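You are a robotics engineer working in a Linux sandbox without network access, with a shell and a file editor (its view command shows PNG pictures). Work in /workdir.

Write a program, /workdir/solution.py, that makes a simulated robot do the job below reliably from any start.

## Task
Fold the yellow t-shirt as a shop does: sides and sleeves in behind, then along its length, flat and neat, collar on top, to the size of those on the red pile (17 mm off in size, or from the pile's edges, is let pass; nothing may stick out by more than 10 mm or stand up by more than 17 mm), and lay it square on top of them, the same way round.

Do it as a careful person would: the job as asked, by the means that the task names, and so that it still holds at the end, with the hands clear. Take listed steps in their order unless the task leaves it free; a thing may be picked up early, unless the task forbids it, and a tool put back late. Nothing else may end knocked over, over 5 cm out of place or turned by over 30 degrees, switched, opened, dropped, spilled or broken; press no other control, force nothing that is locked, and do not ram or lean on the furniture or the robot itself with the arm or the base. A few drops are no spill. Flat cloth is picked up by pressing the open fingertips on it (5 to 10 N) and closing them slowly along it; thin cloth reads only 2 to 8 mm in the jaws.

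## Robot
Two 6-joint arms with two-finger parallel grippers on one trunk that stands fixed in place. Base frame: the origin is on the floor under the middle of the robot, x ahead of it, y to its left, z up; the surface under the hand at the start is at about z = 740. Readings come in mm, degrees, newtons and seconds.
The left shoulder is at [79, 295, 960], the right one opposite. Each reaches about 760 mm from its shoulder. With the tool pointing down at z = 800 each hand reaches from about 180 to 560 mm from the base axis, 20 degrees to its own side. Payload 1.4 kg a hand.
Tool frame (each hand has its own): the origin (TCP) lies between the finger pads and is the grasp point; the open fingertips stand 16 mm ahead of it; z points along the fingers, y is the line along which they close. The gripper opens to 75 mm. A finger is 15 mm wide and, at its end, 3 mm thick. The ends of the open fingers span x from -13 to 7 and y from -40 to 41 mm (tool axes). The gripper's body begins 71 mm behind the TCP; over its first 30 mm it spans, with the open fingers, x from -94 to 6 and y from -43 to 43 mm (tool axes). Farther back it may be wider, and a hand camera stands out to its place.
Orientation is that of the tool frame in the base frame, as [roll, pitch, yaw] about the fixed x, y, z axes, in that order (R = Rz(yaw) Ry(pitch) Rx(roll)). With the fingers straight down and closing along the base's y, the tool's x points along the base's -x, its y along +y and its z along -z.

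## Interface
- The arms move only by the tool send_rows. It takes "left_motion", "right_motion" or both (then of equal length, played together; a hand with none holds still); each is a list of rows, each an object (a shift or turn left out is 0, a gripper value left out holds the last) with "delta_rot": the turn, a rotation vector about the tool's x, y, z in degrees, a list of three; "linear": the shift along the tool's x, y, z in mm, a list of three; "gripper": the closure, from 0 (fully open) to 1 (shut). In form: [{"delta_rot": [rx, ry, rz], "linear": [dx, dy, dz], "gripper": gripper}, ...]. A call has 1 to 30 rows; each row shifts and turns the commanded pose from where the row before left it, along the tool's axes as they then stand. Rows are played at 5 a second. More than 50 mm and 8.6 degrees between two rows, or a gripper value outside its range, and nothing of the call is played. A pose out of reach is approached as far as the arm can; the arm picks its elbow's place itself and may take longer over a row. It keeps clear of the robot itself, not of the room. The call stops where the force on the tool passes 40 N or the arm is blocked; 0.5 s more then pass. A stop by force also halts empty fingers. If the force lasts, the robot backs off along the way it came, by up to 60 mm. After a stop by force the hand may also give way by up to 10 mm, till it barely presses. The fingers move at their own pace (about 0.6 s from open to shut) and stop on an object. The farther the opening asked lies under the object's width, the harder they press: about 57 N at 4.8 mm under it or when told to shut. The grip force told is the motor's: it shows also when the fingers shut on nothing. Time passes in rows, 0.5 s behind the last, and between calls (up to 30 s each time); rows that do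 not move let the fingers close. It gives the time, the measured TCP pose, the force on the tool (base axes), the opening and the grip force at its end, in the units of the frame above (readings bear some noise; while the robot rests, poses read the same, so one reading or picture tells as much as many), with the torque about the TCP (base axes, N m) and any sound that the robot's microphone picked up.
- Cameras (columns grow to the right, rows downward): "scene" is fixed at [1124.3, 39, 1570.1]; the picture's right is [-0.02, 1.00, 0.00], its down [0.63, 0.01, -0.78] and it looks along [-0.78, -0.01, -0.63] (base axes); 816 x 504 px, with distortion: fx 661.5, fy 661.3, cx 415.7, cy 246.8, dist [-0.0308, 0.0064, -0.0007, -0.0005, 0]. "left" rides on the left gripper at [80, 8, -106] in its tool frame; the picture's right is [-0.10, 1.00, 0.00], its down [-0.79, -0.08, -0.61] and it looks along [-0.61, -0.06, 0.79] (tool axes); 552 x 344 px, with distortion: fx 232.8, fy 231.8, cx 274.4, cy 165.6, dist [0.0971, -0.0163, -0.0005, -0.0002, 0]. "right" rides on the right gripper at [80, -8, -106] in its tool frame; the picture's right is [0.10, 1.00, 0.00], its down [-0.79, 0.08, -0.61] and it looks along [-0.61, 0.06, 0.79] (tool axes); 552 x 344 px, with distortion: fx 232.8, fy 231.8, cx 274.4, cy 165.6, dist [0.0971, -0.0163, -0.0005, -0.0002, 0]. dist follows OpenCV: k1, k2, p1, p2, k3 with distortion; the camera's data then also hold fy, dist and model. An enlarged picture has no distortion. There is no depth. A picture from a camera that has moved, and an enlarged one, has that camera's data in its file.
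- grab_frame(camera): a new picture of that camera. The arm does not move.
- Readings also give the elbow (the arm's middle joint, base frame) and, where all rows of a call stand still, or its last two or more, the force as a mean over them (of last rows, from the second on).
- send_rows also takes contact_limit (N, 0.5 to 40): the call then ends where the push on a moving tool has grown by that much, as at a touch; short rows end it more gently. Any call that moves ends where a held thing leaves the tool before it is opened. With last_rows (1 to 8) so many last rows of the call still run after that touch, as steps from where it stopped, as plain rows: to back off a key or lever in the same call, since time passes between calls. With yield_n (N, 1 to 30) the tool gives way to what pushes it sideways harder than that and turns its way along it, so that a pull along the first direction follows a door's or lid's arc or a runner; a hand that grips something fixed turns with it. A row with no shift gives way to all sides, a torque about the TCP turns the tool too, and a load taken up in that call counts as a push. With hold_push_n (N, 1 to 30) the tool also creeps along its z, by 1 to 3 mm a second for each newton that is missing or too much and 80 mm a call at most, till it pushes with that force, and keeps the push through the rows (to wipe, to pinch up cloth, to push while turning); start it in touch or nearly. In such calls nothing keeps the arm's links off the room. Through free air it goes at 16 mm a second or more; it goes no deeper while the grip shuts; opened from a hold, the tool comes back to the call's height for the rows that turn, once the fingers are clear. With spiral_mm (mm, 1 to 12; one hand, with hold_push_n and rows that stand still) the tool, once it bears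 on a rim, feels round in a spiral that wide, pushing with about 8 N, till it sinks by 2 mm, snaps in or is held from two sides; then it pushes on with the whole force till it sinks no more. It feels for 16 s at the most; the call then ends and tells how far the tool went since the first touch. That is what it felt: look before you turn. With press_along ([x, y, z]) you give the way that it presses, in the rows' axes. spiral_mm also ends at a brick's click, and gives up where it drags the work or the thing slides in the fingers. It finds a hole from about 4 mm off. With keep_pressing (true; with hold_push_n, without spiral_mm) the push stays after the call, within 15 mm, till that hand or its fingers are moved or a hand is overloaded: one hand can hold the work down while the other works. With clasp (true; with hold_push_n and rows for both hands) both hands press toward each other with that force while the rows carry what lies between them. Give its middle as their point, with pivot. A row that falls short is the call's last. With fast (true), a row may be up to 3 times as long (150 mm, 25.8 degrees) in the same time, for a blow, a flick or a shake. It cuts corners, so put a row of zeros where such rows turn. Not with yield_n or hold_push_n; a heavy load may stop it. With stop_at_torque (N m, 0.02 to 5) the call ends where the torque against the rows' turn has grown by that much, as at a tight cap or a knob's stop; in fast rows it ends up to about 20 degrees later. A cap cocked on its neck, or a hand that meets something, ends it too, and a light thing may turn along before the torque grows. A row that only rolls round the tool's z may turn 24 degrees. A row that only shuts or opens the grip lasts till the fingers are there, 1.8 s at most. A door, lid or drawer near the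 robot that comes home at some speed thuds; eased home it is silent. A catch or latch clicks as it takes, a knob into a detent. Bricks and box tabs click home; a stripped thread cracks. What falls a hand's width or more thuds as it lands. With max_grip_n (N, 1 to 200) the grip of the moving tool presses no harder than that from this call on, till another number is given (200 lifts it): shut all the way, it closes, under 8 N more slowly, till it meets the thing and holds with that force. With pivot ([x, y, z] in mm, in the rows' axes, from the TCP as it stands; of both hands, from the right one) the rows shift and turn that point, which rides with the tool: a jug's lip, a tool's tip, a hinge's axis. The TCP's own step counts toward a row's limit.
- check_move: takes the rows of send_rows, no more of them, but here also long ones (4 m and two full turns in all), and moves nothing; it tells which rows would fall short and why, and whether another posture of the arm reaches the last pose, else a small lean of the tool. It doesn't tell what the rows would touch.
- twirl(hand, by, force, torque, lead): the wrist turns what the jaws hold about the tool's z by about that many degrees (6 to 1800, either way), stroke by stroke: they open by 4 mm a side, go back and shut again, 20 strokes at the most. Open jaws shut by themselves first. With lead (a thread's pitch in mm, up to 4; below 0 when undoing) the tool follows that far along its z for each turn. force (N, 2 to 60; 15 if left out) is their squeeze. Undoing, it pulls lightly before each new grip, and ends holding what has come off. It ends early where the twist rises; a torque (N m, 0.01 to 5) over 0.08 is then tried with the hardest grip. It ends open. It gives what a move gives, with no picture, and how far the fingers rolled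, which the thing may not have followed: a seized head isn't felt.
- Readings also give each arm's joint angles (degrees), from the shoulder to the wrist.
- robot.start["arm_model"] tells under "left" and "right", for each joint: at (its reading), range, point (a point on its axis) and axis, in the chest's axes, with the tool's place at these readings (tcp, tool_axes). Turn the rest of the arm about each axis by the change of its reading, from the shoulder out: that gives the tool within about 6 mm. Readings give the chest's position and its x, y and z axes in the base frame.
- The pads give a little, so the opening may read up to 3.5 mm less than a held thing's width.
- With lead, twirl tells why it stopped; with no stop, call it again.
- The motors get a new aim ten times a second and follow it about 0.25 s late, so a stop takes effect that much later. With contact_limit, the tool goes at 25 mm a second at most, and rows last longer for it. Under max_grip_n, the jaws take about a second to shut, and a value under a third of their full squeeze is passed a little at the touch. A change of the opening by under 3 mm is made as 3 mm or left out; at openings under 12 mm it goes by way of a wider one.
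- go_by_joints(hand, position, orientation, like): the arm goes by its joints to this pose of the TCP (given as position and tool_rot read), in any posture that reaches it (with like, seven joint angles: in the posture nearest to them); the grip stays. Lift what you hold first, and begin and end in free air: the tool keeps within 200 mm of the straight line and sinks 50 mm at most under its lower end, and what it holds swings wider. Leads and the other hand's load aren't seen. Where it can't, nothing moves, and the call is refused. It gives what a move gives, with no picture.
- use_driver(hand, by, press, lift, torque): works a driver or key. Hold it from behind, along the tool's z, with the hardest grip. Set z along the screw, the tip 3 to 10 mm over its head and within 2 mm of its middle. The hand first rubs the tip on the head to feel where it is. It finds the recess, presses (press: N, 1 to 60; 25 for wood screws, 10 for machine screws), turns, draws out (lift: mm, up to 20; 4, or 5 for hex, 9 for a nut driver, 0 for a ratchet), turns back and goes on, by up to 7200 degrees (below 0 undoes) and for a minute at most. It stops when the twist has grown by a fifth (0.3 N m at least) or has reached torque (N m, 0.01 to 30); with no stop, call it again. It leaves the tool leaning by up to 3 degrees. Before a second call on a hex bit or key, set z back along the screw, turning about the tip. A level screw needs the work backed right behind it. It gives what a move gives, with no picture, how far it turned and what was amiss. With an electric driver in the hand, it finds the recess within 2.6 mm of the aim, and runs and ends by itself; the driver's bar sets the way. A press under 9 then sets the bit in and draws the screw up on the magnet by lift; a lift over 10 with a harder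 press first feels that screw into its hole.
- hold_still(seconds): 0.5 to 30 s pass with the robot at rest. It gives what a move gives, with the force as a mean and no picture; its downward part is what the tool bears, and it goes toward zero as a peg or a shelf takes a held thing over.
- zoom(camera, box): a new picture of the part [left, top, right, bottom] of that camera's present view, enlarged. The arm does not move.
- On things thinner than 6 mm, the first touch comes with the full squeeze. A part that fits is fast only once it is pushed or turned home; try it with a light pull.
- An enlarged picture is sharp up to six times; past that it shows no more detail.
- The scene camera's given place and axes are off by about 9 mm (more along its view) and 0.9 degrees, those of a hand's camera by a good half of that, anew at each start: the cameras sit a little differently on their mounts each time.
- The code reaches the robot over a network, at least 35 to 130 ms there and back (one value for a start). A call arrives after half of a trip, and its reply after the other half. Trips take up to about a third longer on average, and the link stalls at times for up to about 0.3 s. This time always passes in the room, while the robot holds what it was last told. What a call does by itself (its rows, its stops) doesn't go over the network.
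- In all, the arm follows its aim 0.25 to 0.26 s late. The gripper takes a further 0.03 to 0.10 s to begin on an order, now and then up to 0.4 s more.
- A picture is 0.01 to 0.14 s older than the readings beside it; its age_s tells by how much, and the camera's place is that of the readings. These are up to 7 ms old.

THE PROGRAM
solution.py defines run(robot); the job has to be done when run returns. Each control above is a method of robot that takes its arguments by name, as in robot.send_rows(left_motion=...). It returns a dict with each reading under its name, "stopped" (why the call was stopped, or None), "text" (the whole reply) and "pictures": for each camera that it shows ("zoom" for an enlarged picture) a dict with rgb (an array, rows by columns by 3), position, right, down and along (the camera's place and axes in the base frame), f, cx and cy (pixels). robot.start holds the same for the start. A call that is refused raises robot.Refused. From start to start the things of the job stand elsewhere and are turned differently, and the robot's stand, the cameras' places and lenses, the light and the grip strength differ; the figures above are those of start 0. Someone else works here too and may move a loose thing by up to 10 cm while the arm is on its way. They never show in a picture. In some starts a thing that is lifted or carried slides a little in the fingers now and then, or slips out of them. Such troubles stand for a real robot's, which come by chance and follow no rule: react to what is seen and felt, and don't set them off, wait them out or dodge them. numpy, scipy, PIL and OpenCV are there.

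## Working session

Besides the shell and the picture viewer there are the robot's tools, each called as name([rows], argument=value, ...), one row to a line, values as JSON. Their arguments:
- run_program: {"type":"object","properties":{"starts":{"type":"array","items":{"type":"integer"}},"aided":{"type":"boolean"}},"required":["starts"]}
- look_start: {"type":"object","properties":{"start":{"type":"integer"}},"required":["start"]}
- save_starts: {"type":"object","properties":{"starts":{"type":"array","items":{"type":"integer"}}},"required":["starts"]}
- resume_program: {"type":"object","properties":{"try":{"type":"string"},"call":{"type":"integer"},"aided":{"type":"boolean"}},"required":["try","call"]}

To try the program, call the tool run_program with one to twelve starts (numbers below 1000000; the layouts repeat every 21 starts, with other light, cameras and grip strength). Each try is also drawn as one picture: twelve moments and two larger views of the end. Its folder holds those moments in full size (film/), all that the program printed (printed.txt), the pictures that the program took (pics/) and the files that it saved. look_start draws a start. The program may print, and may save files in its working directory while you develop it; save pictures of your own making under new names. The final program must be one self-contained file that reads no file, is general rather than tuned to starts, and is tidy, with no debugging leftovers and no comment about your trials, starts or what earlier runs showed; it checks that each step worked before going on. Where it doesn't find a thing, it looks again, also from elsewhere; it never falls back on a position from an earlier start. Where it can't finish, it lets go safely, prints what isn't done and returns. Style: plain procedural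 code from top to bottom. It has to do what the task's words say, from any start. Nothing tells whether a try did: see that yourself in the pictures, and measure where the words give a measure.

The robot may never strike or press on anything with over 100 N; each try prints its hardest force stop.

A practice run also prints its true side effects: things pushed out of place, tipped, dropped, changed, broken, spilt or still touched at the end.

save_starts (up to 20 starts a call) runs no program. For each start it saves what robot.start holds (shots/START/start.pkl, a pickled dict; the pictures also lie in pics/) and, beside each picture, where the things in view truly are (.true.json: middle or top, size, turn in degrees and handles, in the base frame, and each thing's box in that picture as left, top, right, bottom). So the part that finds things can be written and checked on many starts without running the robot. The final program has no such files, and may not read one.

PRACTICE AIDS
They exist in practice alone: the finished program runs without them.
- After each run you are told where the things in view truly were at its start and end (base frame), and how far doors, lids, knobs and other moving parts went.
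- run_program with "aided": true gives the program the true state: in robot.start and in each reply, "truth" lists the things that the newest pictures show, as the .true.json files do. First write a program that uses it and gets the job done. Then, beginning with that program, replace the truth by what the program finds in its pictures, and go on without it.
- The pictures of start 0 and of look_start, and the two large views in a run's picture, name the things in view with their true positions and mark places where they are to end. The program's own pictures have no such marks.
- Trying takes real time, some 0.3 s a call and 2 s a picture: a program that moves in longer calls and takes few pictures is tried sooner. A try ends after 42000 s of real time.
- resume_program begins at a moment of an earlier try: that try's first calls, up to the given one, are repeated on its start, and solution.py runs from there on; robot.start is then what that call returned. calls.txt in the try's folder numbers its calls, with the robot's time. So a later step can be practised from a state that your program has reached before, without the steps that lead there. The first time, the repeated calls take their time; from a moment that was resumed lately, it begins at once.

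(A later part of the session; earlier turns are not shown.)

```bash
cd /workdir; cat dev/parts/p2_sight.py
```

```text
# ---------------------------------------------------------------- cameras

TABLE_TINT = np.array([0.175, 0.125])                    # log green over red, and over blue
# What the open gripper hides in the left hand's picture; the right hand's is its mirror image.
GRIPPER_OUTLINE = np.array([[205, 128], [228, 135], [228, 272], [268, 272], [272, 240], [328, 240], [316, 135],
                            [340, 118], [385, 175], [455, 225], [508, 288], [462, 344], [120, 344], [58, 280],
                            [110, 220], [170, 178]])
FINGERTIPS = np.array([[1.5, -39.5, 0], [1.5, 39.5, 0]])  # from the tip, with the gripper open
# Expected errors of an arm, in the order of arm_model, and their spread.
ARM_ERRORS = np.r_[np.zeros(6), 0, 0.05, 0.05, 0.3, 0.2, 0.2, 0, 0.1, 0.1, 0.1, 0.1, 0.15, np.zeros(9), 0, -0.9]
ARM_SPREAD = np.r_[[0.35] * 3, 2.5, 2, 2.5, 1e-3, 0.03, 0.04, 0.12, 0.15, 0.1, 1e-3, [0.05] * 5, [4] * 3, [0.35] * 3,
                   [20] * 3, 0.25, 0.3]
MID_POSTURE = np.array([0.0, 30, 105, 45, 90, 0])        # here the readings place the tip best
SCENE_SPREAD = np.r_[[7.0] * 3, [0.7] * 3]


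def gripper_mask(hand):
    outline = GRIPPER_OUTLINE if hand == "left" else np.c_[549 - GRIPPER_OUTLINE[:, 0], GRIPPER_OUTLINE[:, 1]]
    return cv2.fillPoly(np.zeros((344, 552), np.uint8), [outline], 1) > 0


def tints(rgb):
    level = np.log(cv2.GaussianBlur(rgb.astype(np.float32), (0, 0), 0.7) + 4)
    return level[..., 1] - level[..., 0], level[..., 1] - level[..., 2], np.exp(level[..., 1])


def colour_cast(rgb):
    """A camera's cast, judged by the green of the table."""
    over_red, over_blue, light = tints(rgb)
    table = (over_red + over_blue > 0.2) & (over_red > 0.06) & (over_blue > 0) & (light > 70)
    if table.sum() < 500:
        return np.zeros(2)
    return np.array([np.median(over_red[table]), np.median(over_blue[table])]) - TABLE_TINT


def colour_masks(rgb, cast):
    """Three layers: where a picture shows the table, the yellow shirt and the red shirts."""
    over_red, over_blue, light = tints(rgb)
    over_red, over_blue = over_red - cast[0], over_blue - cast[1]
    table = (over_red + over_blue > 0.16) & (over_red > -0.01) & (over_blue > 0.02) & (over_blue < 0.33) & (light > 45)
    yellow = (over_blue >= 0.33) & (over_red > -0.08 - 0.3 * over_blue) & (over_red < 0.1)
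    red = (over_red < -0.25) & (over_blue < 0.12)
    return np.dstack([table, yellow, red]).astype(np.uint8) * 255


def rays(lens, pixels):
    """Directions, in the camera's axes, in which these pixels look."""
    matrix = np.array([[lens["f"], 0, lens["cx"]], [0, lens.get("fy", lens["f"]), lens["cy"]], [0, 0, 1]])
    flat = cv2.undistortPoints(np.asarray(pixels, float).reshape(-1, 1, 2), matrix,
                               np.asarray(lens.get("dist", np.zeros(5)), float))
    return unit(at_height(flat[:, 0], 1.0))


def pixels_of(lens, points):
    """Where points, given in the camera's axes, show in its picture."""
    x, y = (np.clip(points[..., i] / np.maximum(points[..., 2], 1e-3), -3, 3) for i in (0, 1))
    k1, k2, p1, p2 = (float(k) for k in lens.get("dist", np.zeros(5))[:4])
    r2 = np.minimum(x * x + y * y, 3)
    bulge = 1 + k1 * r2 + k2 * r2 * r2
    return np.stack([lens["cx"] + lens["f"] * (x * bulge + 2 * p1 * x * y + p2 * (r2 + 2 * x * x)),
                     lens["cy"] + lens.get("fy", lens["f"]) * (y * bulge + p1 * (r2 + 2 * y * y) + 2 * p2 * x * y)], -1)


def on_level(place, directions, z):
    return (place + directions * (z - place[2]) / np.minimum(directions[..., 2:], -1e-3))[..., :2]


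def told_pose(picture):
    axes = np.c_[picture["right"], picture["down"], picture["along"]]
    return np.array(picture["position"], float), Rotation.from_matrix(axes).as_matrix()


def table_rim(lens, table, hidden):
    """Short stretches of the table's rim in a picture, each as the rays to its two ends."""
    _, labels, stats, _ = cv2.connectedComponentsWithStats(cv2.morphologyEx(table, cv2.MORPH_OPEN, disk(2)))
    table = ((stats[:, 4] > 1500)[labels] & (labels > 0)).astype(np.uint8)
    contours = [c[:, 0] for c in cv2.findContours(table, cv2.RETR_EXTERNAL, cv2.CHAIN_APPROX_NONE)[0]]
    if not contours:
        return np.zeros((0, 2, 3))
    usable = np.pad(~hidden[4:-4, 4:-4], 4)
    ends = [rays(lens, ndimage.gaussian_filter1d(c.astype(float), 2, axis=0, mode="wrap")[::12]) for c in contours]
    flat = [(e[:, :2] / e[:, 2:] * lens["f"]).astype(np.float32) for e in ends]
    hull = cv2.convexHull(np.vstack(flat))
    stretches = []
    for contour, end, points in zip(contours, ends, flat):
        good = usable[contour[::12, 1], contour[::12, 0]] & [cv2.pointPolygonTest(hull, p.tolist(), True) < 4 for p in points]
        stretches.append(np.stack([end[:-1], end[1:]], 1)[good[:-1] & good[1:]])
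    return np.vstack(stretches)


def fingertip_pixels(bot, hand):
    """Where the open fingertips show: the tops of what stays dark in all of a hand's pictures. NaN if unclear."""
    place, axes = bot.mounts[hand]
    found = np.full((2, 2), np.nan)
    for finger, (x, y) in enumerate(pixels_of(bot.lenses[hand], (FINGERTIPS - place) @ axes).astype(int)):
        light = np.percentile([view.rgb[y - 24:y + 24, x - 28:x + 28, 1] for view in bot.views if view.camera == hand], 75, 0)
        labels, _ = ndimage.label(light < (np.median(light[:8]) + np.percentile(light[-8:], 15)) / 2)
        rows, columns = np.nonzero((labels > 0) & (labels == labels[-1, light[-1].argmin()]))
        if len(rows) > 20 and rows[0] > 0:
            found[finger] = x - 28 + columns[:5].mean(), y - 24.5 + rows[:5].mean()
    return found


def make_view(bot, camera, picture):
    lens = {key: picture[key] for key in ("f", "fy", "cx", "cy", "dist") if key in picture}
    view = SimpleNamespace(camera=camera, lens=lens, rgb=picture["rgb"], told=told_pose(picture), nudge=np.zeros(3),
                           masks=colour_masks(picture["rgb"], bot.casts[camera]))
    if camera in HANDS:
        view.q = read_joints(bot.reply, camera)
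        view.torques = weight_torques(AS_TOLD[camera], view.q)
    return view


def whole_view(bot, camera, picture):
    """A camera's whole picture, with the marks in it that serve to calibrate."""
    view = make_view(bot, camera, picture)
    hidden = gripper_mask(camera) if camera in HANDS else np.zeros(view.rgb.shape[:2], bool)
    view.rim = table_rim(view.lens, view.masks[..., 0].copy(), hidden)
    return view


def snap(bot, camera):
    return whole_view(bot, camera, bot.robot.grab_frame(camera=camera)["pictures"][camera])


def camera_pose(bot, view, arm=None):
    """The true place and axes of the camera that took a view."""
    if view.camera not in HANDS:
        return view.told[0] + bot.scene_errors[:3], view.told[1] @ twist(bot.scene_errors[3:] + view.nudge)
    arm = arm or bot.arms[view.camera]
    tip, tool = tip_pose(arm, view.q + joint_error(arm, view.torques))
    place, axes = bot.mounts[view.camera]
    return tip + tool @ (place + arm.camera_shift), tool @ axes @ twist(arm.camera_turn + view.nudge)


# ---------------------------------------------------------------- calibration on the table's rim

# Postures, the same for both arms, that work every joint while the cameras see the table.
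SURVEY = np.array([[-45.0, -5, 135, 10, 120, -105], [-25, 30, 40, 55, 65, -105], [15, 35, 60, 75, 65, -90],
                   [25, 10, 35, 80, 85, -80], [0, 30, 75, 50, 60, -60], [-50, 25, 95, 80, 45, -30],
                   [35, -15, 75, 75, 65, -35], [20, 0, 90, 70, 55, 5], [30, -15, 105, 80, 100, 40],
                   [10, 50, 40, 60, 110, 70]])[::-1]


def rim_on_table(bot, view):
    """Middles and outward bearings of a view's stretches of rim."""
    place, axes = camera_pose(bot, view)
    ends = on_level(place, view.rim @ axes.T, bot.table_z)
    return ends.mean(1), bearing(ends[:, 1] - ends[:, 0]) - 90


def rim_sides(bot, view):
    return np.round((rim_on_table(bot, view)[1] - bot.table[0]) / 90).astype(int) % 4


def guess_table(bot):
    """The table as its turn and the distances of its four edges from the origin."""
    middles, outward = (np.concatenate(x) for x in zip(*(rim_on_table(bot, view) for view in bot.views)))
    middles, outward = middles[length(middles) < 1600], outward[length(middles) < 1600]
    if len(middles) < 40:
        raise GiveUp("the table's edges were not found")
    angle = max(range(-45, 45), key=lambda a: np.exp(-(wrap(outward - a, 90) / 5) ** 2).sum())
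    reaches = []
    for side in angle + 90 * np.arange(4):
        along = np.abs(wrap(outward - side)) < 15
        reaches.append(np.median(middles[along] @ heading(side)) if along.sum() > 5 else 3000.0)
    bot.table = np.array([angle] + reaches)


def rim_misfit(place, axes, rim, sides, table, table_z):
    """By what angle, in radians, rays to the rim from cameras at these places miss the table's edges."""
    outward = table[0] + 90 * sides
    normals = unit(np.cross(at_height(heading(outward) * table[1 + sides, None], table_z) - place, at_height(heading(outward + 90), 0)))
    return ((axes @ rim[..., None])[..., 0] * normals).sum(1)


def calibrate(bot, tolerances):
    """Fit the errors of both arms and all cameras, and the table's place, to the rim and fingertips seen so far."""
    spread = np.r_[ARM_SPREAD, ARM_SPREAD, SCENE_SPREAD, 20, [300] * 4, 1.5]
    expected = np.r_[ARM_ERRORS, ARM_ERRORS, np.zeros(6), bot.table, TABLE_HEIGHT]
    owned = {"left": np.arange(29), "right": np.arange(29, 58), "scene": np.arange(58, 64)}
    x = np.r_[bot.errors, bot.table, bot.table_z]

    def misfit(x, camera):
        views = [view for view in bot.views if view.camera == camera]
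        errors, firm = x[owned[camera]], []
        if camera in HANDS:
            arm, (place, axes) = arm_model(camera, errors), bot.mounts[camera]
            fingertips = pixels_of(bot.lenses[camera], (FINGERTIPS - place - arm.camera_shift) @ axes @ twist(arm.camera_turn))
            off_reading = tip_pose(arm, as_true(arm, MID_POSTURE))[0] - tip_pose(AS_TOLD[camera], MID_POSTURE)[0]
            firm = np.r_[np.nan_to_num(fingertips - bot.fingertips[camera]).ravel(), off_reading / 3]
            places, turns = camera_pose(bot, SimpleNamespace(camera=camera, nudge=0, q=np.array([view.q for view in views]),
                                                             torques=np.array([view.torques for view in views])), arm)
        else:
            places, turns = (np.array([views[0].told[0] + errors[:3]]), np.array([views[0].told[1] @ twist(errors[3:])]))
        owner = np.repeat(np.arange(len(views)), [len(view.rim) for view in views])
        rim = np.vstack([view.rim[:, 0] for view in views])
        return np.r_[rim_misfit(places[owner], turns[owner], rim, sides[camera], x[64:69], x[69]) * views[0].lens["f"], firm]

    for tolerance in tolerances:
        sides = {camera: np.concatenate([rim_sides(bot, view) for view in bot.views if view.camera == camera]) for camera in owned}
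        normal, gradient = np.eye(len(x)), (x - expected) / spread
        for camera, own in owned.items():
            now = misfit(x, camera)
            slopes = np.zeros((len(now), len(x)))
            for column in np.r_[own, 64:70]:
                slopes[:, column] = (misfit(x + 1e-4 * spread * (np.arange(len(x)) == column), camera) - now) / 1e-4
            weights = 0.5 / tolerance ** 2 / (1 + (now / tolerance) ** 2) ** 2
            weights[len(sides[camera]):] = 1 / (1 + (now[len(sides[camera]):] / 15) ** 2)
            normal += slopes.T * weights @ slopes
            gradient += slopes.T * weights @ now
        x = x - spread * np.linalg.solve(normal, gradient)
        set_errors(bot, x[:64])
        bot.table, bot.table_z = x[64:69], x[69]


def set_errors(bot, errors):
    bot.errors, bot.scene_errors = errors, errors[58:]
    bot.arms = {"left": arm_model("left", errors[:29]), "right": arm_model("right", errors[29:58])}


def settle_view(bot, view):
    """Take out what play in the joints has left of a single view's error."""
    sides = rim_sides(bot, view)

    def misfit(nudge):
        view.nudge = nudge
        return np.r_[rim_misfit(*camera_pose(bot, view), view.rim[:, 0], sides, bot.table, bot.table_z) * view.lens["f"], nudge / 0.2]

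    view.nudge = least_squares(misfit, np.zeros(3), loss="cauchy", f_scale=1.5, max_nfev=12).x


def table_room(bot, points):
    """How far points lie inside the table's rim."""
    return (bot.table[1:] - points @ heading(bot.table[0] + 90 * np.arange(4)).T).min(-1)


def wake(robot):
    """All that the program knows about the robot, set up from the start's readings."""
    start = robot.start
    bot = SimpleNamespace(robot=robot, reply=start, aim={hand: read_joints(start, hand) for hand in HANDS}, aim_lost=set(),
                          table=None, table_z=TABLE_HEIGHT, pile=None, mounts={}, lenses={}, fingertips={},
                          casts={camera: colour_cast(picture["rgb"]) for camera, picture in start["pictures"].items()})
    set_errors(bot, np.r_[ARM_ERRORS, ARM_ERRORS, np.zeros(6)])
    for hand in HANDS:
        tip, tool = tip_pose(AS_TOLD[hand], bot.aim[hand])
        place, axes = told_pose(start["pictures"][hand])
        bot.mounts[hand] = tool.T @ (place - tip), tool.T @ axes
        bot.lenses[hand] = start["pictures"][hand]
    bot.views = [whole_view(bot, camera, picture) for camera, picture in start["pictures"].items()]
    bot.lookouts = {hand: lookouts(hand) for hand in HANDS}
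    return bot


def survey(bot):
    for posture in SURVEY:
        travel(bot, {hand: posture for hand in HANDS}, FULL_OPENING)
        bot.views += [snap(bot, hand) for hand in HANDS]
    bot.fingertips = {hand: fingertip_pixels(bot, hand) for hand in HANDS}
    guess_table(bot)
    calibrate(bot, (20, 12, 7, 4, 2, 1.2, 1))


# ---------------------------------------------------------------- the table seen from above

CELL = 2.0
MAP_ORIGIN = np.array([-200.0, -900.0])
MAP_SHAPE = (600, 900)


def map_points(cells):
    return MAP_ORIGIN + CELL * np.asarray(cells, float)


def map_value(layer, points):
    return ndimage.map_coordinates(layer, np.moveaxis((points - MAP_ORIGIN) / CELL, -1, 0), order=1, output=float, mode="nearest")


def lookouts(hand):
    """Postures from which a hand can look, high above the table and on its own side of the robot."""
    q = np.random.default_rng(0).uniform([-75, -30, 30, 30, 35, -110], [45, 60, 130, 82, 145, 110], (12000, 6))
    balls = arm_balls(AS_TOLD[hand], q)
    tip, tool = tip_pose(AS_TOLD[hand], q)
    return q[(room_around(balls, 930) > 10) & (tip[:, 2] > 930) & ((SIDE[hand] * balls[..., 1] - BALL_RADII).min(1) > 20)
             & (SIDE[hand] * tip[:, 1] > 60) & (balls[:, 5:, 0].min(1) > 90) & (tool[:, 2, 2] < -0.6)][:2500]


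def sight_quality(bot, hand, postures, points):
    """How well a hand's camera sees each point from each posture: 0 for not at all, 1 for straight from above."""
    tip, tool = tip_pose(bot.arms[hand], postures)
    place = tip + tool @ bot.mounts[hand][0]
    sight = points - place[:, None]
    clear = np.pad(~ndimage.binary_dilation(gripper_mask(hand), iterations=5)[10:-10, 10:-10], 10)
    x, y = np.moveaxis(np.clip(pixels_of(bot.lenses[hand], sight @ (tool @ bot.mounts[hand][1])), 0, [551, 343]).astype(int), -1, 0)
    seen = clear[y, x]
    for z in PLATFORM[:, 2]:
        crossing = place[:, None, :2] + sight[..., :2] * (z - place[:, None, 2:]) / sight[..., 2:]
        seen &= ((crossing < PLATFORM[0, :2]) | (crossing > PLATFORM[1, :2])).any(-1)
    return seen * (0.3 + 0.7 * (sight[..., 2] / length(sight)) ** 2)


def look_at(bot, points, rounds=2, hands=HANDS):
    """Views of these places on the table from the postures that show them best, and from the scene camera."""
    points = at_height(points[np.linspace(0, len(points) - 1, 80).astype(int)], bot.table_z)
    quality = {hand: sight_quality(bot, hand, bot.lookouts[hand], points) for hand in hands}
    covered = {hand: np.zeros(len(points)) for hand in hands}
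    views = []
    for _ in range(rounds):
        goals = {}
        for hand in sorted(hands, key=lambda h: -quality[h].sum(1).max()):
            gain = (np.maximum(quality[hand] - np.max(list(covered.values()), 0), 0)
                    + 0.3 * np.maximum(quality[hand] - covered[hand], 0) + 0.1 * quality[hand]).sum(1)
            goals[hand] = bot.lookouts[hand][gain.argmax()]
            covered[hand] = np.maximum(covered[hand], quality[hand][gain.argmax()])
        travel(bot, goals, FULL_OPENING)
        if hands == HANDS:
            regain_aim(bot)
        views += [snap(bot, hand) for hand in hands]
    views.append(snap(bot, "scene"))
    if len(bot.views) < 50 and hands == HANDS:
        bot.views += views[:-1]
        calibrate(bot, (1,))
    for view in views[:-1]:
        settle_view(bot, view)
    return views


def seen_at(bot, view, layer, points):
    """What a layer of a view shows at a grid of points in space; 0 outside the picture."""
    place, axes = camera_pose(bot, view)
    pixels = pixels_of(view.lens, (points - place.astype(np.float32)) @ axes.astype(np.float32))
    return cv2.remap(layer, pixels.astype(np.float32), None, cv2.INTER_LINEAR)


def colour_map(bot, views, colour, z):
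    """The largest patch at height z that some view shows in a colour (1 yellow, 2 red) and none shows as bare table.

    Also gives the cells that no view shows at all.
    """
    points = at_height(map_points(np.moveaxis(np.indices(MAP_SHAPE), 0, -1)), z).astype(np.float32)
    shown = np.zeros(MAP_SHAPE + (3,), bool)
    for view in views:
        masks = view.masks.copy()
        if view.camera not in HANDS:
            masks[..., 0] = cv2.erode(masks[..., 0], disk(2))
        shown |= seen_at(bot, view, masks, points) > [230, 127, 127]
    patch = shown[..., colour] & ~shown[..., 0] & (table_room(bot, points[..., :2]) > (12 if colour == 2 else -8))
    patch = cv2.morphologyEx(patch.astype(np.uint8), cv2.MORPH_CLOSE, disk(1))
    labels, count = ndimage.label(cv2.morphologyEx(patch, cv2.MORPH_OPEN, disk(1)))
    largest = 1 + np.argmax(np.bincount(labels.ravel(), minlength=2)[1:])
    return ndimage.binary_fill_holes(labels == largest), ~shown.any(-1)


def outline_of(patch):
    """The rim of a patch as points about 4 mm apart, counter-clockwise."""
    contour = max(cv2.findContours(patch.astype(np.uint8), cv2.RETR_EXTERNAL, cv2.CHAIN_APPROX_NONE)[0], key=len)
    return map_points(ndimage.gaussian_filter1d(contour[:, 0, ::-1].astype(float), 1, axis=0, mode="wrap"))[::2]


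def find_patch(bot, colour, z, near, name):
    """Look for a coloured thing round the points `near`; look again, and all over the table, till it is seen whole."""
    everywhere = np.mgrid[100:800:35, -750:750:35].reshape(2, -1).T.astype(float)
    everywhere = everywhere[table_room(bot, everywhere) > 0]
    views = []
    for attempt in range(4):
        views += look_at(bot, everywhere if near is None else near, 3 if near is None else 2)
        patch, unseen = colour_map(bot, views, colour, z)
        if patch.sum() * CELL ** 2 < 8000:
            near = None
            continue
        fringe = map_points(np.argwhere(ndimage.binary_opening(unseen, iterations=3) & ndimage.binary_dilation(patch, iterations=4)))
        whole = near is not None and (table_room(bot, fringe) > 15).sum() < 25
        near = map_points(np.argwhere(ndimage.binary_dilation(patch, iterations=20)))
        if whole or attempt >= 2:
            return SimpleNamespace(patch=patch, outline=outline_of(patch), points=map_points(np.argwhere(patch)),
                                   around=near, views=views)
    raise GiveUp(f"the {name} was not found")
```

```bash
cd /workdir; cat dev/parts/p3_hands.py dev/parts/p4_spread.py
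```

```text
# ---------------------------------------------------------------- handling cloth

PINCH = SimpleNamespace(opening=36.0, force=7.0, inset=18.0)
PINCH_LEANS = np.array([-30.0, -15, 0, 10, 20, 28, 35, 40, 44])
# Ways to hold a hand that carries cloth: its lean away from the shoulder, its lean sideways and its roll.
STANCES = np.array(list(itertools.product(range(-30, 121, 15), range(-40, 41, 20), range(-120, 121, 15))), float)
UNFIT = 100.0                                            # the strain of a posture that can't be taken


def off_box(points, low, high):
    """Distance from points to a box, below 0 inside."""
    outside = np.maximum(low - points, points - high)
    return length(np.maximum(outside, 0)) + np.minimum(outside.max(-1), 0)


def off_pile(bot, points):
    return off_box(from_table(bot.pile.pose, points), -bot.pile.size / 2, bot.pile.size / 2)


def off_platform(points):
    return off_box(points, PLATFORM[0, :2], PLATFORM[1, :2])


def lying_room(bot, points):
    """How far points lie inside the part of the table that is free and can be seen."""
    return np.minimum(np.minimum(table_room(bot, points) + 10, off_pile(bot, points) - 10), off_platform(points) + 20)


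def pinching_room(bot, hand, points):
    """How far points lie inside the part of the table where a hand can pinch."""
    radius = length(points - bot.arms[hand].root[:2])
    return np.min([662 - radius, off_platform(points) - 40, table_room(bot, points) - 20, off_pile(bot, points) - 35], 0)


def lifting_room(bot, hand, tips):
    return np.minimum(765 - length(tips - bot.arms[hand].root), length(tips[..., :2] - bot.arms[hand].root[:2]) - 190)


def strain(bot, hand, q, others=None):
    """How ill postures suit an arm, by the room left to its joints and around its links."""
    arm = bot.arms[hand]
    balls = arm_balls(arm, q)
    gap = room_around(balls, np.where(off_pile(bot, balls[..., :2]) < BALL_RADII, bot.pile.top, bot.table_z))
    if others is not None:
        gap = np.minimum(gap, room_between(balls, others))
    room = joint_room(arm, q)
    return 3 * np.exp(-np.maximum(room, 0) / 7) + 3 * np.exp(-np.maximum(gap, 0) / 15) + UNFIT * ((room < 2) | (gap < 7))


def pinch_posture(bot, hand, point, jaws, slack, others=None):
    """The best posture with both fingertips on the table at a point, and its strain.

    The jaws should close along the bearing `jaws`; to miss that by `slack` degrees counts as a strain of 1.
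    """
    miss, lean = (x.ravel() for x in np.meshgrid(np.arange(0, 360, 10.0), PINCH_LEANS))
    tips = at_height(point, bot.table_z + 7 * np.abs(np.sin(np.radians(lean))))
    q = joints_for(bot.arms[hand], tips, pointing_down(jaws + 90 + miss, lean))
    cost = strain(bot, hand, q, others) + (wrap(miss, 180) / slack) ** 2 + 0.5 * (lean / 40) ** 2 + 0.3 * (q[:, 5] / 90) ** 2
    return q[cost.argmin()], cost.min()


def stance_tools(arm, tips, stances):
    lean, sideways, roll = np.moveaxis(stances, -1, 0)
    return turn(2, bearing(tips - arm.root)) @ (turn(1, 180 - lean) @ turn(0, sideways) @ turn(2, roll))


def turn_about_vertical(tools, first):
    m = tools @ first.T
    return np.degrees(np.arctan2(m[..., 1, 0] - m[..., 0, 1], m[..., 0, 0] + m[..., 1, 1]))


def plan_carry(bot, hand, start, tips, turns, slack, others=None):
    """Postures that take a hand from `start` through these places of its tip, and their worst strain.

    The hand keeps its fingers down as far as it can, and turns about the vertical by `turns`, to within `slack`.
    """
    arm = bot.arms[hand]
    tools = stance_tools(arm, tips[:, None], STANCES)
    q = joints_for(arm, tips[:, None], tools)
    strains = strain(bot, hand, q, None if others is None else others[:, None])
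    costs = (strains + 0.5 * (1 + tools[..., 2, 2])
             + (wrap(turn_about_vertical(tools, tip_pose(arm, start)[1]) - np.reshape(turns, (-1, 1))) / slack) ** 2)
    kept = np.argsort(costs, 1)[:, :250]
    total, last, links = np.zeros(1), start[None], []
    for postures, cost, keep in zip(q, costs, kept):
        steps = total + (((postures[keep, None] - last) / 30) ** 2).sum(-1)
        links.append(steps.argmin(1))
        total, last = steps.min(1) + cost[keep], postures[keep]
    chosen = [total.argmin()]
    for link in links[:0:-1]:
        chosen.insert(0, link[chosen[0]])
    stances = STANCES[kept[np.arange(len(tips)), chosen]]
    rough, smooth = (joints_for(arm, tips, stance_tools(arm, tips, s))
                     for s in (stances, ndimage.gaussian_filter1d(stances, 0.8, axis=0, mode="nearest")))
    path = np.where(strain(bot, hand, smooth, others)[:, None] < UNFIT, smooth, rough)
    return path, strain(bot, hand, path, others).max()


def plan_move(bot, grips, tracks, turns, slack):
    """Postures to pinch at `grips` (point, bearing of the jaws, its slack) and to carry along `tracks`, for one or two hands."""
    best = None
    for order in itertools.permutations(grips):
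        move = SimpleNamespace(starts={}, paths={}, strain=0)
        idle = OTHER[order[0]]
        others = None if idle in grips else np.repeat(arm_balls(bot.arms[idle], PARKED)[None], len(tracks[order[0]]) + 1, 0)
        for hand in order:
            move.starts[hand], first = pinch_posture(bot, hand, *grips[hand], None if others is None else others[0])
            move.paths[hand], worst = plan_carry(bot, hand, move.starts[hand], tracks[hand], turns, slack,
                                                 None if others is None else others[1:])
            move.strain += first + worst
            others = arm_balls(bot.arms[hand], np.vstack([move.starts[hand], move.paths[hand]]))
        if best is None or move.strain < best.strain:
            best = move
        if best.strain < 6:
            break
    return best


def backed_off(bot, hand, q, height):
    """The posture q with the hand raised, and drawn back along its fingers as far as the arm needs."""
    arm = bot.arms[hand]
    tip, tool = tip_pose(arm, q)
    share = np.linspace(0, 1, 5)[:, None]
    options = joints_for(arm, tip + height * ((1 - share) * [0, 0, 1] + share * tool[:, 2] / min(tool[2, 2], -0.6)), tool)
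    return options[np.argmin(strain(bot, hand, options) + share[:, 0])]


def holding(bot, hand):
    return 0.8 < bot.reply[hand + "_gripper_width"] < 25


def pinch(bot, postures):
    """Press the open fingertips on the cloth and close them slowly. Tells whether all hands hold cloth."""
    travel(bot, {hand: backed_off(bot, hand, postures[hand], 130) if hand in postures else PARKED for hand in HANDS}, PINCH.opening)
    regain_aim(bot)
    openings = [None] * 4 + list(np.linspace(PINCH.opening, 13, 4)[1:]) + [0, None]
    forces = PINCH.force + 0.15 * np.arange(-3, 4)
    paths = {hand: [backed_off(bot, hand, q, 30), backed_off(bot, hand, q, 4)]
             + [pushing(bot.arms[hand], q, [0, 0, -force]) for force in forces] for hand, q in postures.items()}
    return play(bot, paths, openings, np.r_[260, [130] * 8]) and all(holding(bot, hand) for hand in postures)


def let_go(bot, hands):
    """Open the fingers and lift the hands off the cloth."""
    postures = {hand: joints_aimed(bot, hand) for hand in hands}
    play(bot, {hand: [backed_off(bot, hand, q, height) for height in (0.5, 1, 25, 80, 160)] for hand, q in postures.items()},
         [PINCH.opening], np.array([150, 150, 150, 300, 450]))


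def carry_out(bot, move, speed):
    """Pinch, carry and let go. Tells whether the cloth stayed in the fingers all the way."""
    done = pinch(bot, move.starts) and play(bot, move.paths, speed=speed) and all(holding(bot, hand) for hand in move.paths)
    let_go(bot, move.paths)
    return done
# ---------------------------------------------------------------- spreading the shirt

LONGEST_HANG = 600.0


def find_pile(bot):
    seen = find_patch(bot, 2, bot.table_z + 33, None, "red pile")
    centre, size, angle = cv2.minAreaRect(seen.outline.astype(np.float32))
    bot.pile = SimpleNamespace(pose=np.r_[centre, angle], size=np.array(size), top=bot.table_z + 42)


def find_shirt(bot, near=None):
    return find_patch(bot, 1, bot.table_z + 3, near, "yellow shirt")


def grip_at_tip(shirt, tip):
    """Where to pinch a tip of the outline, and the bearing from the tip into the cloth."""
    inward = unit(shirt.points[length(shirt.points - tip) < 40].mean(0) - tip)
    return tip + PINCH.inset * inward, bearing(inward)


def sharpest_tip(shirt):
    """The point of the outline that stands out most."""
    cloth_around = np.array([len(x) for x in cKDTree(shirt.points).query_ball_point(shirt.outline, 45)])
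    return shirt.outline[cloth_around.argmin()]


def farthest_tip(shirt, start):
    return shirt.outline[length(shirt.outline - start).argmax()]


def all_lays(bot):
    """Places on the table, each with every way to head for it: x, y and bearing."""
    lays = np.mgrid[0:860:25, -850:851:25, 0:360:7.5].reshape(3, -1).T
    return lays[table_room(bot, lays[:, :2]) > 0]


def placed(lays, points):
    """Points given in the frames of many lays, as places on the table."""
    points = np.asarray(points, float)
    along = heading(lays[:, None, 2])
    return lays[:, None, :2] + along * points[:, :1] + along[..., ::-1] * [-1, 1] * points[:, 1:]


def ease(*rooms):
    """One figure for several margins, each given for a few points: the less, the easier."""
    return sum(np.exp(-np.maximum(room, -150) / 25).reshape(len(room), -1).sum(1) for room in rooms)


def lift_and_lay(bot, first, lay, hang, run):
    """Places and bearings through which the middle of what is held goes up and is then drawn out toward `lay`."""
    top = lay[:2] - run * heading(lay[2])
    share = np.linspace(0, 1, 7)[1:, None]
    up = at_height(first + (top - first) * share ** 1.3, bot.table_z + hang * (1 - (1 - share[:, 0]) ** 1.3))
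    down = between(up[-1], at_height(lay[:2], bot.table_z + 12), 7)
    return np.vstack([at_height(first, bot.table_z + 30), up, down]), np.r_[0, share[:, 0], np.ones(7)]


def draw_out(bot, shirt, tip):
    """Lift the shirt by a tip and lay it out in a line, so that its lowest point trails. Gives the lay."""
    point, inward = grip_at_tip(shirt, tip)
    lays, run = all_lays(bot), LONGEST_HANG + 20
    lying = placed(lays, [[-x, y] for x in (120, 300, 480) for y in (-100, 100)])
    top = placed(lays, [[-run, 0]])[:, 0]
    options = []
    for hand in HANDS:
        cost = ease(lying_room(bot, lying), pinching_room(bot, hand, lays[:, :2]),
                    pinching_room(bot, OTHER[hand], placed(lays, [[60 - LONGEST_HANG, 0], [-LONGEST_HANG, 0]])),
                    lifting_room(bot, hand, at_height(top, bot.table_z + LONGEST_HANG + 20)))
        cost += length(top - shirt.points.mean(0)) / 1000 + ease(pinching_room(bot, hand, point[None]))
        options += [(cost[i], hand, lays[i]) for i in np.argsort(cost)[:3]]
    for cost, hand, lay in sorted(options, key=lambda option: option[0]):
        track, _ = lift_and_lay(bot, point, lay, LONGEST_HANG + 20, run)
        move = plan_move(bot, {hand: (point, inward + PINCH.across, 60)}, {hand: track}, np.zeros(len(track)), 1000)
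        if move.strain < UNFIT:
            print("draw_out", hand, point, lay, cost, move.strain)
            return carry_out(bot, move, np.r_[150, [480] * 6, [380] * 5, 260, 260]), lay, lying[(lays == lay).all(1)][0]
    raise GiveUp("the shirt lies out of reach")


def spread_between(bot, shirt, tips, span, hang, lying, wanted):
    """Lift the shirt by two tips, stretch it and lay it out behind the hands.

    `lying` are points of the cloth in the frame of the lay, and `wanted` gives the further cost of each lay.
    """
    grips = [grip_at_tip(shirt, tip) for tip in tips]
    lays, run = all_lays(bot), hang + 30
    lays = lays[lying_room(bot, placed(lays, lying)).min(1) > -60]
    common = ease(lying_room(bot, placed(lays, lying))) + wanted(lays)
    options = []
    for (left, right), side in itertools.product((grips, grips[::-1]), (1, -1)):
        swing = wrap(lays[:, 2] + 90 * side - bearing(left[0] - right[0]))
        cost = common + (swing / 150) ** 2
        for hand, grip in zip(HANDS, (left, right)):
            end, top = np.moveaxis(placed(lays, [[x, SIDE[hand] * side * span / 2] for x in (0, -run)]), 1, 0)
            cost = cost + ease(pinching_room(bot, hand, grip[0][None]), pinching_room(bot, hand, end) + 30, off_platform(top) - 10,
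                               lifting_room(bot, hand, at_height(top, bot.table_z + hang + 20)))
        cost += 1000 * (np.abs(wrap(lays[:, 2] + 90 * side - 90)) > 80)
        options += [(cost[i], left, right, lays[i], swing[i]) for i in np.argsort(cost)[:3]]
    for cost, left, right, lay, swing in sorted(options, key=lambda option: option[0])[:6]:
        middles, share = lift_and_lay(bot, (left[0] + right[0]) / 2, lay, hang + 20, run)
        halves = at_height(heading(bearing(left[0] - right[0]) + swing * share)
                           * (span * share + length(left[0] - right[0]) * (1 - share))[:, None] / 2, 0)
        move = plan_move(bot, {"left": (left[0], left[1] + PINCH.across, 60), "right": (right[0], right[1] + PINCH.across, 60)},
                         {"left": middles + halves, "right": middles - halves}, swing * share, 70)
        if move.strain < UNFIT:
            print("spread_between", left, right, lay, span, cost, move.strain)
            return carry_out(bot, move, np.r_[150, [380] * 6, [330] * 5, 200, 200]), lay, to_table(lay, lying)
    raise GiveUp("no way was found to lift the shirt with both hands")
```

```bash
cd /workdir; cat dev/x1.py dev/dbg.py dev/rec.py dev/show.py dev/build.py dev/py
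```

```text
import os; os.environ["OPENBLAS_NUM_THREADS"]="1"
import sys; sys.path.insert(0,'/workdir/dev')
from dbg import *
import lib
VAR={1:(36,18,0,7,'s'),2:(36,18,90,7,'s'),4:(36,18,0,7,'h'),5:(36,18,90,7,'h'),6:(50,20,0,7,'s'),7:(50,25,90,7,'h'),8:(28,14,0,7,'s'),9:(28,16,90,7,'s'),10:(44,28,0,9,'h'),12:(44,14,0,9,'s'),15:(44,20,90,10,'s'),18:(36,24,0,10,'h')}
def run(robot):
    robot=Rec(robot); bot=wake(robot); survey(bot); t0=time.time()
    PINCH.opening,PINCH.inset,PINCH.across,PINCH.force,final=VAR[start_no()]
    def carry_out(bot,move,speed):
        ok=pinch(bot,move.starts)
        for h in move.paths: robot.grab_frame(camera=h); print('  pinch',h,'want',tip_pose(bot.arms[h],move.starts[h])[0],'got',tip_now(bot,h),move.starts[h])
        if ok:
            ok=play(bot,{h:p[:7] for h,p in move.paths.items()},speed=speed[:7]); robot.grab_frame(camera='scene')
            print('  top',[tip_now(bot,h) for h in move.paths],things(robot,'yellow'))
        if ok:
            ok=play(bot,{h:p[7:] for h,p in move.paths.items()},speed=speed[7:]) and all(holding(bot,h) for h in move.paths)
            for h in move.paths: robot.grab_frame(camera=h); print('  laid',h,tip_now(bot,h))
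        let_go(bot,move.paths); print('  carried',ok)
        return ok
    lib.carry_out=carry_out
    find_pile(bot); print('table',bot.table,bot.pile)
    shirt=find_shirt(bot); keep(robot,bot,'heap',shirt)
    stage=0; tip=sharpest_tip(shirt); fails=0
    while stage<4 and fails<3 and time.time()-t0<2700:
        if stage<2: ok,lay,near=draw_out(bot,shirt,tip)
        elif stage==2:
            def wanted(lays):
                c=0
                for sg in (1,-1):
                    B,D=np.moveaxis(placed(lays,[[0,sg*280],[-345,-sg*85]]),1,0)
                    c=c+np.minimum(*[ease(pinching_room(bot,h,B),pinching_room(bot,OTHER[h],D)) for h in HANDS])
                return c/2
            ok,lay,near=spread_between(bot,shirt,tips,length(tips[0]-tips[1])-2*PINCH.inset+40,360,[[0,290],[0,-290],[-360,85],[-360,-85],[-180,190],[-180,-190]],wanted)
        else:
            ok,lay,near=spread_between(bot,shirt,tips,span,hang,[[0,span/2],[0,-span/2],[-hang,200],[-hang,-200],[-200,160],[-200,-160]],lambda l:0)
        shirt=find_shirt(bot,np.vstack([near,lay[:2]]) if ok else None); keep(robot,bot,f'stage{stage} {ok}',shirt,lay=lay)
        if not ok:
            fails+=1
            if stage<2: tip=shirt.outline[length(shirt.outline-tip).argmin()] if stage else sharpest_tip(shirt)
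            else: tips=[shirt.outline[length(shirt.outline-t).argmin()] for t in tips]
            continue
        stage+=1; tip=farthest_tip(shirt,lay[:2])
        if stage==2: tips=[farthest_tip(shirt,tip),tip]
        if stage==3:
            o=from_table(lay,shirt.outline); D=o[:,0].argmin(); B=(-np.sign(o[D,1])*o[:,1]+0.3*o[:,0]).argmax()
            tips=[shirt.outline[B],shirt.outline[D]]; hang=400
            y=things(robot,'yellow')
            if final=='h' and y:
                tips=[np.array(c[:2]) for c in y[0]['own_corners'][:2]]; hang=450
            span=length(tips[0]-tips[1])-2*PINCH.inset+35
    print('cpu',time.process_time()); print(' '*3000)
"""Development helpers: top-down pictures and replay of logged runs."""
import sys; sys.path.insert(0,'/workdir/dev')
from lib import *
from rec import *
from sheet import sheet
np.set_printoptions(precision=1,suppress=True,linewidth=220)
def top_grid(centre,size,res):
    g=np.mgrid[size/2:-size/2:-res,size/2:-size/2:-res]
    return np.moveaxis(g,0,-1)+centre
def top_px(p,centre,size,res): return np.round(((size/2-(np.asarray(p)[...,:2]-centre))/res)[...,::-1]).astype(np.int32)
def top_view(bot,views,centre,size=800,res=1.5,z=None):
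    P=at_height(top_grid(centre,size,res),z or bot.table_z+4).astype('f4'); acc=0; W=1e-12
    for v in views:
        C,A=camera_pose(bot,v); d=P-C
        ok=np.ones(v.rgb.shape[:2],'u1')
        if v.camera in HANDS and 'dist' in v.lens: ok[gripper_mask(v.camera)]=0
        ok=np.pad(ok[1:-1,1:-1],1); known=cv2.morphologyEx(v.masks.max(2),cv2.MORPH_CLOSE,disk(4))>0
        w=np.minimum(cv2.distanceTransform(ok*known,cv2.DIST_L2,3)/10,1)**3+1e-6*ok
        w=seen_at(bot,v,w.astype('f4'),P)*(-d[...,2]/length(d))**16
        im=v.rgb.astype('f4')*np.exp([bot.casts[v.camera][0],0,bot.casts[v.camera][1]]).astype('f4')
        g=v.masks[...,0]>0
        if g.sum()>500: im*=160/np.median(im[...,1][g])
        acc=acc+seen_at(bot,v,im,P)*w[...,None]; W=W+w
    return np.clip(acc/W[...,None],0,255).astype('u1')
def things(robot,name): return [t for t in robot.truth if name in t['name']]
class Replay:
    """Answers calls from a log, in order."""
    Refused=RuntimeError
    def __init__(s,run):
        s.L=[e for e in load('/workdir/runs/'+run) if not e[1].startswith('note')]; s.i=0; s.start=s._get()
    def _get(s):
        d=dict(s.L[s.i][3]); s.i+=1; d['pictures']={c:dec(p) for c,p in d['pictures'].items()}
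        if d.get('truth'): s.truth=d['truth']
        return d
    def note(s,*a,**k): pass
    def __getattr__(s,name):
        def call(**k):
            assert s.L[s.i][1]==name,(s.i,s.L[s.i][1],name)
            return s._get()
        return call
def slim(bot):
    return {k:v for k,v in vars(bot).items() if k in('errors','arms','scene_errors','table','table_z','pile','mounts','casts','fingertips')}|{'lenses':{h:{k:v for k,v in l.items() if k!='rgb'} for h,l in bot.lenses.items()}}
def pack(views): return [{k:(cv2.imencode('.png',x,[cv2.IMWRITE_PNG_COMPRESSION,1])[1] if k=='rgb' else x) for k,x in vars(v).items() if k!='masks'} for v in views]
def unpack(k):
    bot=SimpleNamespace(**k['bot']); views=[]
    for d in k['views']:
        v=SimpleNamespace(**d); v.rgb=cv2.imdecode(v.rgb,1); v.masks=colour_masks(v.rgb,bot.casts[v.camera]); views.append(v)
    return bot,views
def notes(run,name): return [(e[0],e[2]) for e in load('/workdir/runs/'+run) if e[1]=='note:'+name]
def start_no():
    import os; return int(os.getcwd().split('start')[-1].split('_')[0])
def keep(robot,bot,name,shirt,**k):
    robot.note('look',what=name,bot=slim(bot),views=[{a:b for a,b in vars(v).items() if a not in('masks','rgb')} for v in shirt.views],outline=shirt.outline,truth=robot.truth,**k)
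    y=things(robot,'yellow')
    print('LOOK',name,'area',len(shirt.points)*4,y[0] if y else None,flush=True)
def looks(run):
    """(name,bot,views,note) for each kept look; pictures are matched by camera place."""
    L=load('/workdir/runs/'+run); pics={}; out=[]
    for n,name,k,d in L:
        for c,p in d.get('pictures',{}).items(): pics[c,tuple(np.array(p['position'],float))]=p
        if name=='note:look':
            bot=SimpleNamespace(**k['bot']); views=[]
            for x in k['views']:
                v=SimpleNamespace(**x); v.rgb=dec(pics.get((v.camera,tuple(v.told[0]))))['rgb']; v.masks=colour_masks(v.rgb,bot.casts[v.camera]); views.append(v)
            out.append((k['what'],bot,views,dict(k,n=n)))
    return out
"""Development wrapper: logs calls and keeps pictures with the readings beside them."""
import time, pickle, cv2, numpy as np, os
class Rec:
    def __init__(s,robot,verbose=True):
        s._r=robot; s.start=robot.start; s.Refused=robot.Refused; s.n=0; s.t0=time.time(); s.last=robot.start; s.verbose=verbose
        s.truth=robot.start.get('truth')
        s.f=open('log.pkl','wb'); s._keep('start',{},robot.start)
        print('wall start',time.strftime('%H:%M:%S'))
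    def _keep(s,name,k,r):
        d={a:b for a,b in r.items() if a!='pictures'}
        d['pictures']={c:dict(p,rgb=cv2.imencode('.png',p['rgb'],[cv2.IMWRITE_PNG_COMPRESSION,1])[1]) for c,p in r.get('pictures',{}).items()}
        pickle.dump((s.n,name,k,d),s.f); s.f.flush()
    def note(s,name,**k):
        pickle.dump((s.n,'note:'+name,k,{}),s.f); s.f.flush()
    def __getattr__(s,name):
        def call(**k):
            t=time.time(); s.n+=1
            r=getattr(s._r,name)(**k)
            s._keep(name,k,r)
            if r.get('truth'): s.truth=r['truth']
            if 'time_s' in r:
                s.last=r
                if s.verbose:
                    ex=[f'{a}: {b}' for a,b in r.items() if 'reach' in a or 'sound' in a or 'heard' in a]
                    print(f"  #{s.n} {name} t={r['time_s']} real={time.time()-t:.0f}/{time.time()-s.t0:.0f}",*[f"{h[0].upper()} {r[h+'_position']} F{r[h+'_force']} w{r[h+'_gripper_width']}" for h in('left','right')],r['stopped'] or '',*ex,flush=True)
            return r
        return call
def load(path):
    out=[]
    with open(path+'/log.pkl','rb') as f:
        while True:
            try: e=pickle.load(f)
            except Exception: break
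            out.append(e)
    return out
def dec(p): return dict(p,rgb=cv2.imdecode(p['rgb'],1)) if p['rgb'].ndim<3 else p
"""show.py run [starts] : top-down pictures of all kept looks"""
from dbg import *
import glob,os
def draw(name,bot,views,k,size=760,res=2.0,centre=None):
    o=k['outline']; c=(o.max(0)+o.min(0))/2 if centre is None else centre
    im=top_view(bot,[v for v in views if v.camera!='scene'] ,c,size,res).copy()
    for t in k.get('truth') or []:
        if 'yellow' in t['name'] and 'own_corners' in t:
            for p,col in zip(t['own_corners']+[t['neck']],[(0,0,255),(0,200,255),(255,0,0),(255,0,255),(255,255,255)]):
                cv2.circle(im,tuple(top_px(np.array(p),c,size,res).tolist()),3,col,1,cv2.LINE_AA)
    for line in k.get('lines',[]): cv2.polylines(im,[top_px(np.array(line),c,size,res)],False,(0,0,0),1,cv2.LINE_AA)
    for p in k.get('marks',[]): cv2.drawMarker(im,tuple(top_px(np.array(p),c,size,res).tolist()),(0,0,0),cv2.MARKER_CROSS,7)
    return im
if __name__=='__main__':
    ims=[];lab=[]; opt=dict(a.split('=') for a in sys.argv[2:] if '=' in a); S=[a for a in sys.argv[2:] if '=' not in a]
    runs=[f'{sys.argv[1]}_start{s}' for s in S] or sorted((os.path.basename(p) for p in glob.glob(f'/workdir/runs/{sys.argv[1]}_*')),key=lambda r:int(r.split('start')[1]))
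    for r in runs:
        for name,bot,views,k in eval('looks(r)[%s]'%opt.get('k',':')):
            ims.append(draw(name,bot,views,k,int(opt.get('size',700)),float(opt.get('res',2.2)))); lab.append(f"{r.split('start')[1]} #{k['n']} {name}")
    sheet(ims,'/workdir/view/a.png',int(opt.get('cols',6)),labels=lab)
import glob,sys
src='\n\n'.join(open(f).read() for f in sorted(glob.glob('/workdir/dev/parts/p*.py')))
open('/workdir/dev/lib.py','w').write(src)
if len(sys.argv)>1: open('/workdir/solution.py','w').write(src+''.join('\n\n'+open(f).read() for f in sys.argv[1:] if f!='final'))
#!/bin/sh
PYTHONPATH=$PYTHONPATH:/workdir/dev exec python3 "$@"
```

```bash
cd /workdir; dev/py dev/show.py 007 1 12 18 5 cols=5 res=2.0 size=720; ls runs/007_start1 runs/007_start1/film; tail -5 runs/007_start1/calls.txt; grep -v '^  #' runs/007_start1/printed.txt | cut -c1-700
```

```text
runs/007_start1:
calls.txt
film
film.png
log.pkl
pics
printed.txt
solution.py

runs/007_start1/film:
00_0s.png
01_17s.png
02_28s.png
03_35s.png
04_51s.png
05_62s.png
06_74s.png
07_88s.png
08_100s.png
09_112s.png
10_124s.png
11_134s.png
124 132.0 s grab_frame
125 133.4 s send_rows
126 133.5 s grab_frame
127 133.6 s grab_frame
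128 133.7 s grab_frame
wall start 18:30:26
table [  -0.2  989.2 1166.  -205.5  560.2] namespace(pose=array([ 487.5, -373.1,   70.9]), size=array([185.6, 218.6]), top=np.float64(782.1527795733382))
LOOK heap area 31116 {'name': 'yellow t-shirt', 'centre': [508.0, -76.0, 773.0], 'corners': [[512.0, -186.0, 748.0], [627.0, -104.0, 742.0], [458.0, 42.0, 746.0], [408.0, -40.0, 741.0]], 'top_z': 857.0, 'own_corners': [[446.0, -58.0, 741.0], [480.0, -75.0, 741.0], [513.0, -173.0, 741.0], [475.0, 11.0, 741.0]], 'lies_open': 0.22, 'neck': [599.0, -112.0, 741.0]}
draw_out right [ 606.  -105.2] [ 675.  -250.   307.5] 0.793249461103607 1.4012919198982754
  pinch right want [ 606.  -105.2  743.4] got [ 599.7 -106.5  740.4] [ 17.1  67.4  52.7  37.8  73.2 -33.9]
  top [array([ 298.3,  244.1, 1351.7])] [{'name': 'yellow t-shirt', 'centre': [251.0, 288.0, 1164.0], 'corners': [[253.0, 206.0, 999.0], [321.0, 228.0, 1279.0], [261.0, 391.0, 1127.0], [141.0, 330.0, 983.0]], 'top_z': 1367.0, 'own_corners': [[140.0, 309.0, 975.0], [247.0, 296.0, 981.0], [262.0, 265.0, 1161.0], [293.0, 334.0, 1099.0]], 'lies_open': 0.14, 'neck': [317.0, 244.0, 1312.0]}]
  laid right [ 674.5 -246.4  754.3]
  carried True
LOOK stage0 True area 59448 {'name': 'yellow t-shirt', 'centre': [560.0, -72.0, 756.0], 'corners': [[655.0, -262.0, 746.0], [695.0, -169.0, 749.0], [480.0, 158.0, 749.0], [377.0, 1.0, 751.0]], 'top_z': 789.0, 'own_corners': [[472.0, 137.0, 753.0], [440.0, 28.0, 741.0], [520.0, -152.0, 755.0], [597.0, -53.0, 741.0]], 'lies_open': 0.4, 'neck': [677.0, -210.0, 742.0]}
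draw_out left [476.9 136.1] [475. 575.  90.] 0.10834476012070329 0.3825635020275604
  pinch left want [476.9 136.1 741.4] got [474.9 135.3 740.6] [20.7 55.2 76.  41.2 94.4 29.7]
  top [array([ 476.2,  -42.3, 1352.9])] [{'name': 'yellow t-shirt', 'centre': [479.0, -68.0, 1091.0], 'corners': [[437.0, -159.0, 890.0], [504.0, -139.0, 1086.0], [547.0, 4.0, 938.0], [417.0, -23.0, 1034.0]], 'top_z': 1374.0, 'own_corners': [[467.0, -34.0, 1356.0], [502.0, -139.0, 1097.0], [444.0, -151.0, 878.0], [481.0, -32.0, 1033.0]], 'lies_open': 0.11, 'neck': [501.0, -39.0, 938.0]}]
  laid left [474. 572. 754.]
  carried True
LOOK stage1 True area 71260 {'name': 'yellow t-shirt', 'centre': [482.0, 321.0, 751.0], 'corners': [[394.0, 105.0, 749.0], [587.0, 148.0, 753.0], [486.0, 592.0, 752.0], [464.0, 582.0, 758.0]], 'top_z': 790.0, 'own_corners': [[464.0, 582.0, 758.0], [424.0, 307.0, 787.0], [408.0, 102.0, 741.0], [504.0, 345.0, 741.0]], 'lies_open': 0.48, 'neck': [523.0, 172.0, 742.0]}
spread_between (array([486. , 585.9]), np.float64(-89.85796159944132)) (array([413.8, 118.8]), np.float64(64.37715225889094)) [300.  50. 180.] 511.61604571209887 0.4026293340544227 1.6710228640231715
  pinch left want [486.  585.9 742.5] got [480.7 579.5 741. ] [-34.   60.6  65.9  37.8  79.5 -32.4]
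  pinch right want [413.8 118.8 743.4] got [409.8 120.  740.2] [ 54.6  64.5  57.   44.2 113.4  57.2]
  top [array([ 687.6,  298.3, 1117.3]), array([ 690. , -196.5, 1119.9])] [{'name': 'yellow t-shirt', 'centre': [710.0, 52.0, 1035.0], 'corners': [[676.0, -195.0, 1123.0], [701.0, -206.0, 1117.0], [699.0, 293.0, 1135.0], [667.0, 297.0, 1121.0]], 'top_z': 1141.0, 'own_corners': [[669.0, 295.0, 1111.0], [709.0, 78.0, 928.0], [692.0, -194.0, 1122.0], [754.0, 177.0, 865.0]], 'lies_open': 0.22, 'neck': [729.0, -65.0, 927.0]}]
  laid left [302.1 301.2 753.2]
  laid right [ 303.7 -199.7  752.4]
  carried True
LOOK stage2 True area 100512 {'name': 'yellow t-shirt', 'centre': [390.0, 48.0, 746.0], 'corners': [[487.0, -121.0, 742.0], [571.0, 184.0, 753.0], [288.0, 309.0, 753.0], [286.0, -212.0, 746.0]], 'top_z': 760.0, 'own_corners': [[282.0, 301.0, 754.0], [459.0, 86.0, 742.0], [297.0, -209.0, 741.0], [573.0, 173.0, 743.0]], 'lies_open': 0.67, 'neck': [503.0, -69.0, 742.0]}
spread_between (array([554.6, 157.5]), np.float64(-165.55958266350302)) (array([ 295.9, -195.7]), np.float64(64.03704451627875)) [275.  50. 180.] 468.5147074735977 0.3588178963662546 1.5881727040055236
  pinch left want [554.6 157.5 742.5] got [551.3 160.2 740.7] [ 14.8  64.6  57.7  45.9  74.1 -48.9]
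  pinch right want [ 295.9 -195.7  741.9] got [ 303.2 -193.8  741.8] [ 11.3  35.8 119.6  37.5  80.8  36.2]
  top [array([ 703.2,  272.6, 1156.7]), array([ 704.4, -174.2, 1154.7])] [{'name': 'yellow t-shirt', 'centre': [716.0, 55.0, 1054.0], 'corners': [[688.0, -170.0, 1145.0], [719.0, -179.0, 1124.0], [713.0, 274.0, 1146.0], [685.0, 284.0, 1146.0]], 'top_z': 1184.0, 'own_corners': [[711.0, 217.0, 850.0], [744.0, -71.0, 848.0], [707.0, -171.0, 1153.0], [713.0, 274.0, 1146.0]], 'lies_open': 0.21, 'neck': [781.0, 34.0, 1125.0]}]
  laid left [279.8 278.8 752.9]
  laid right [ 279.7 -175.9  753. ]
  carried True
LOOK stage3 True area 105708 {'name': 'yellow t-shirt', 'centre': [373.0, 57.0, 746.0], 'corners': [[261.0, -176.0, 745.0], [574.0, -71.0, 752.0], [558.0, 237.0, 746.0], [253.0, 276.0, 744.0]], 'top_z': 767.0, 'own_corners': [[560.0, 228.0, 742.0], [574.0, -71.0, 752.0], [271.0, -175.0, 745.0], [280.0, 266.0, 745.0]], 'lies_open': 0.7, 'neck': [375.0, 39.0, 746.0]}
cpu 8.466808721
                                                                                                                                                                                                                                                                                                                                                                                                                                                                                                                                                                                                                                                                                                                            
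```

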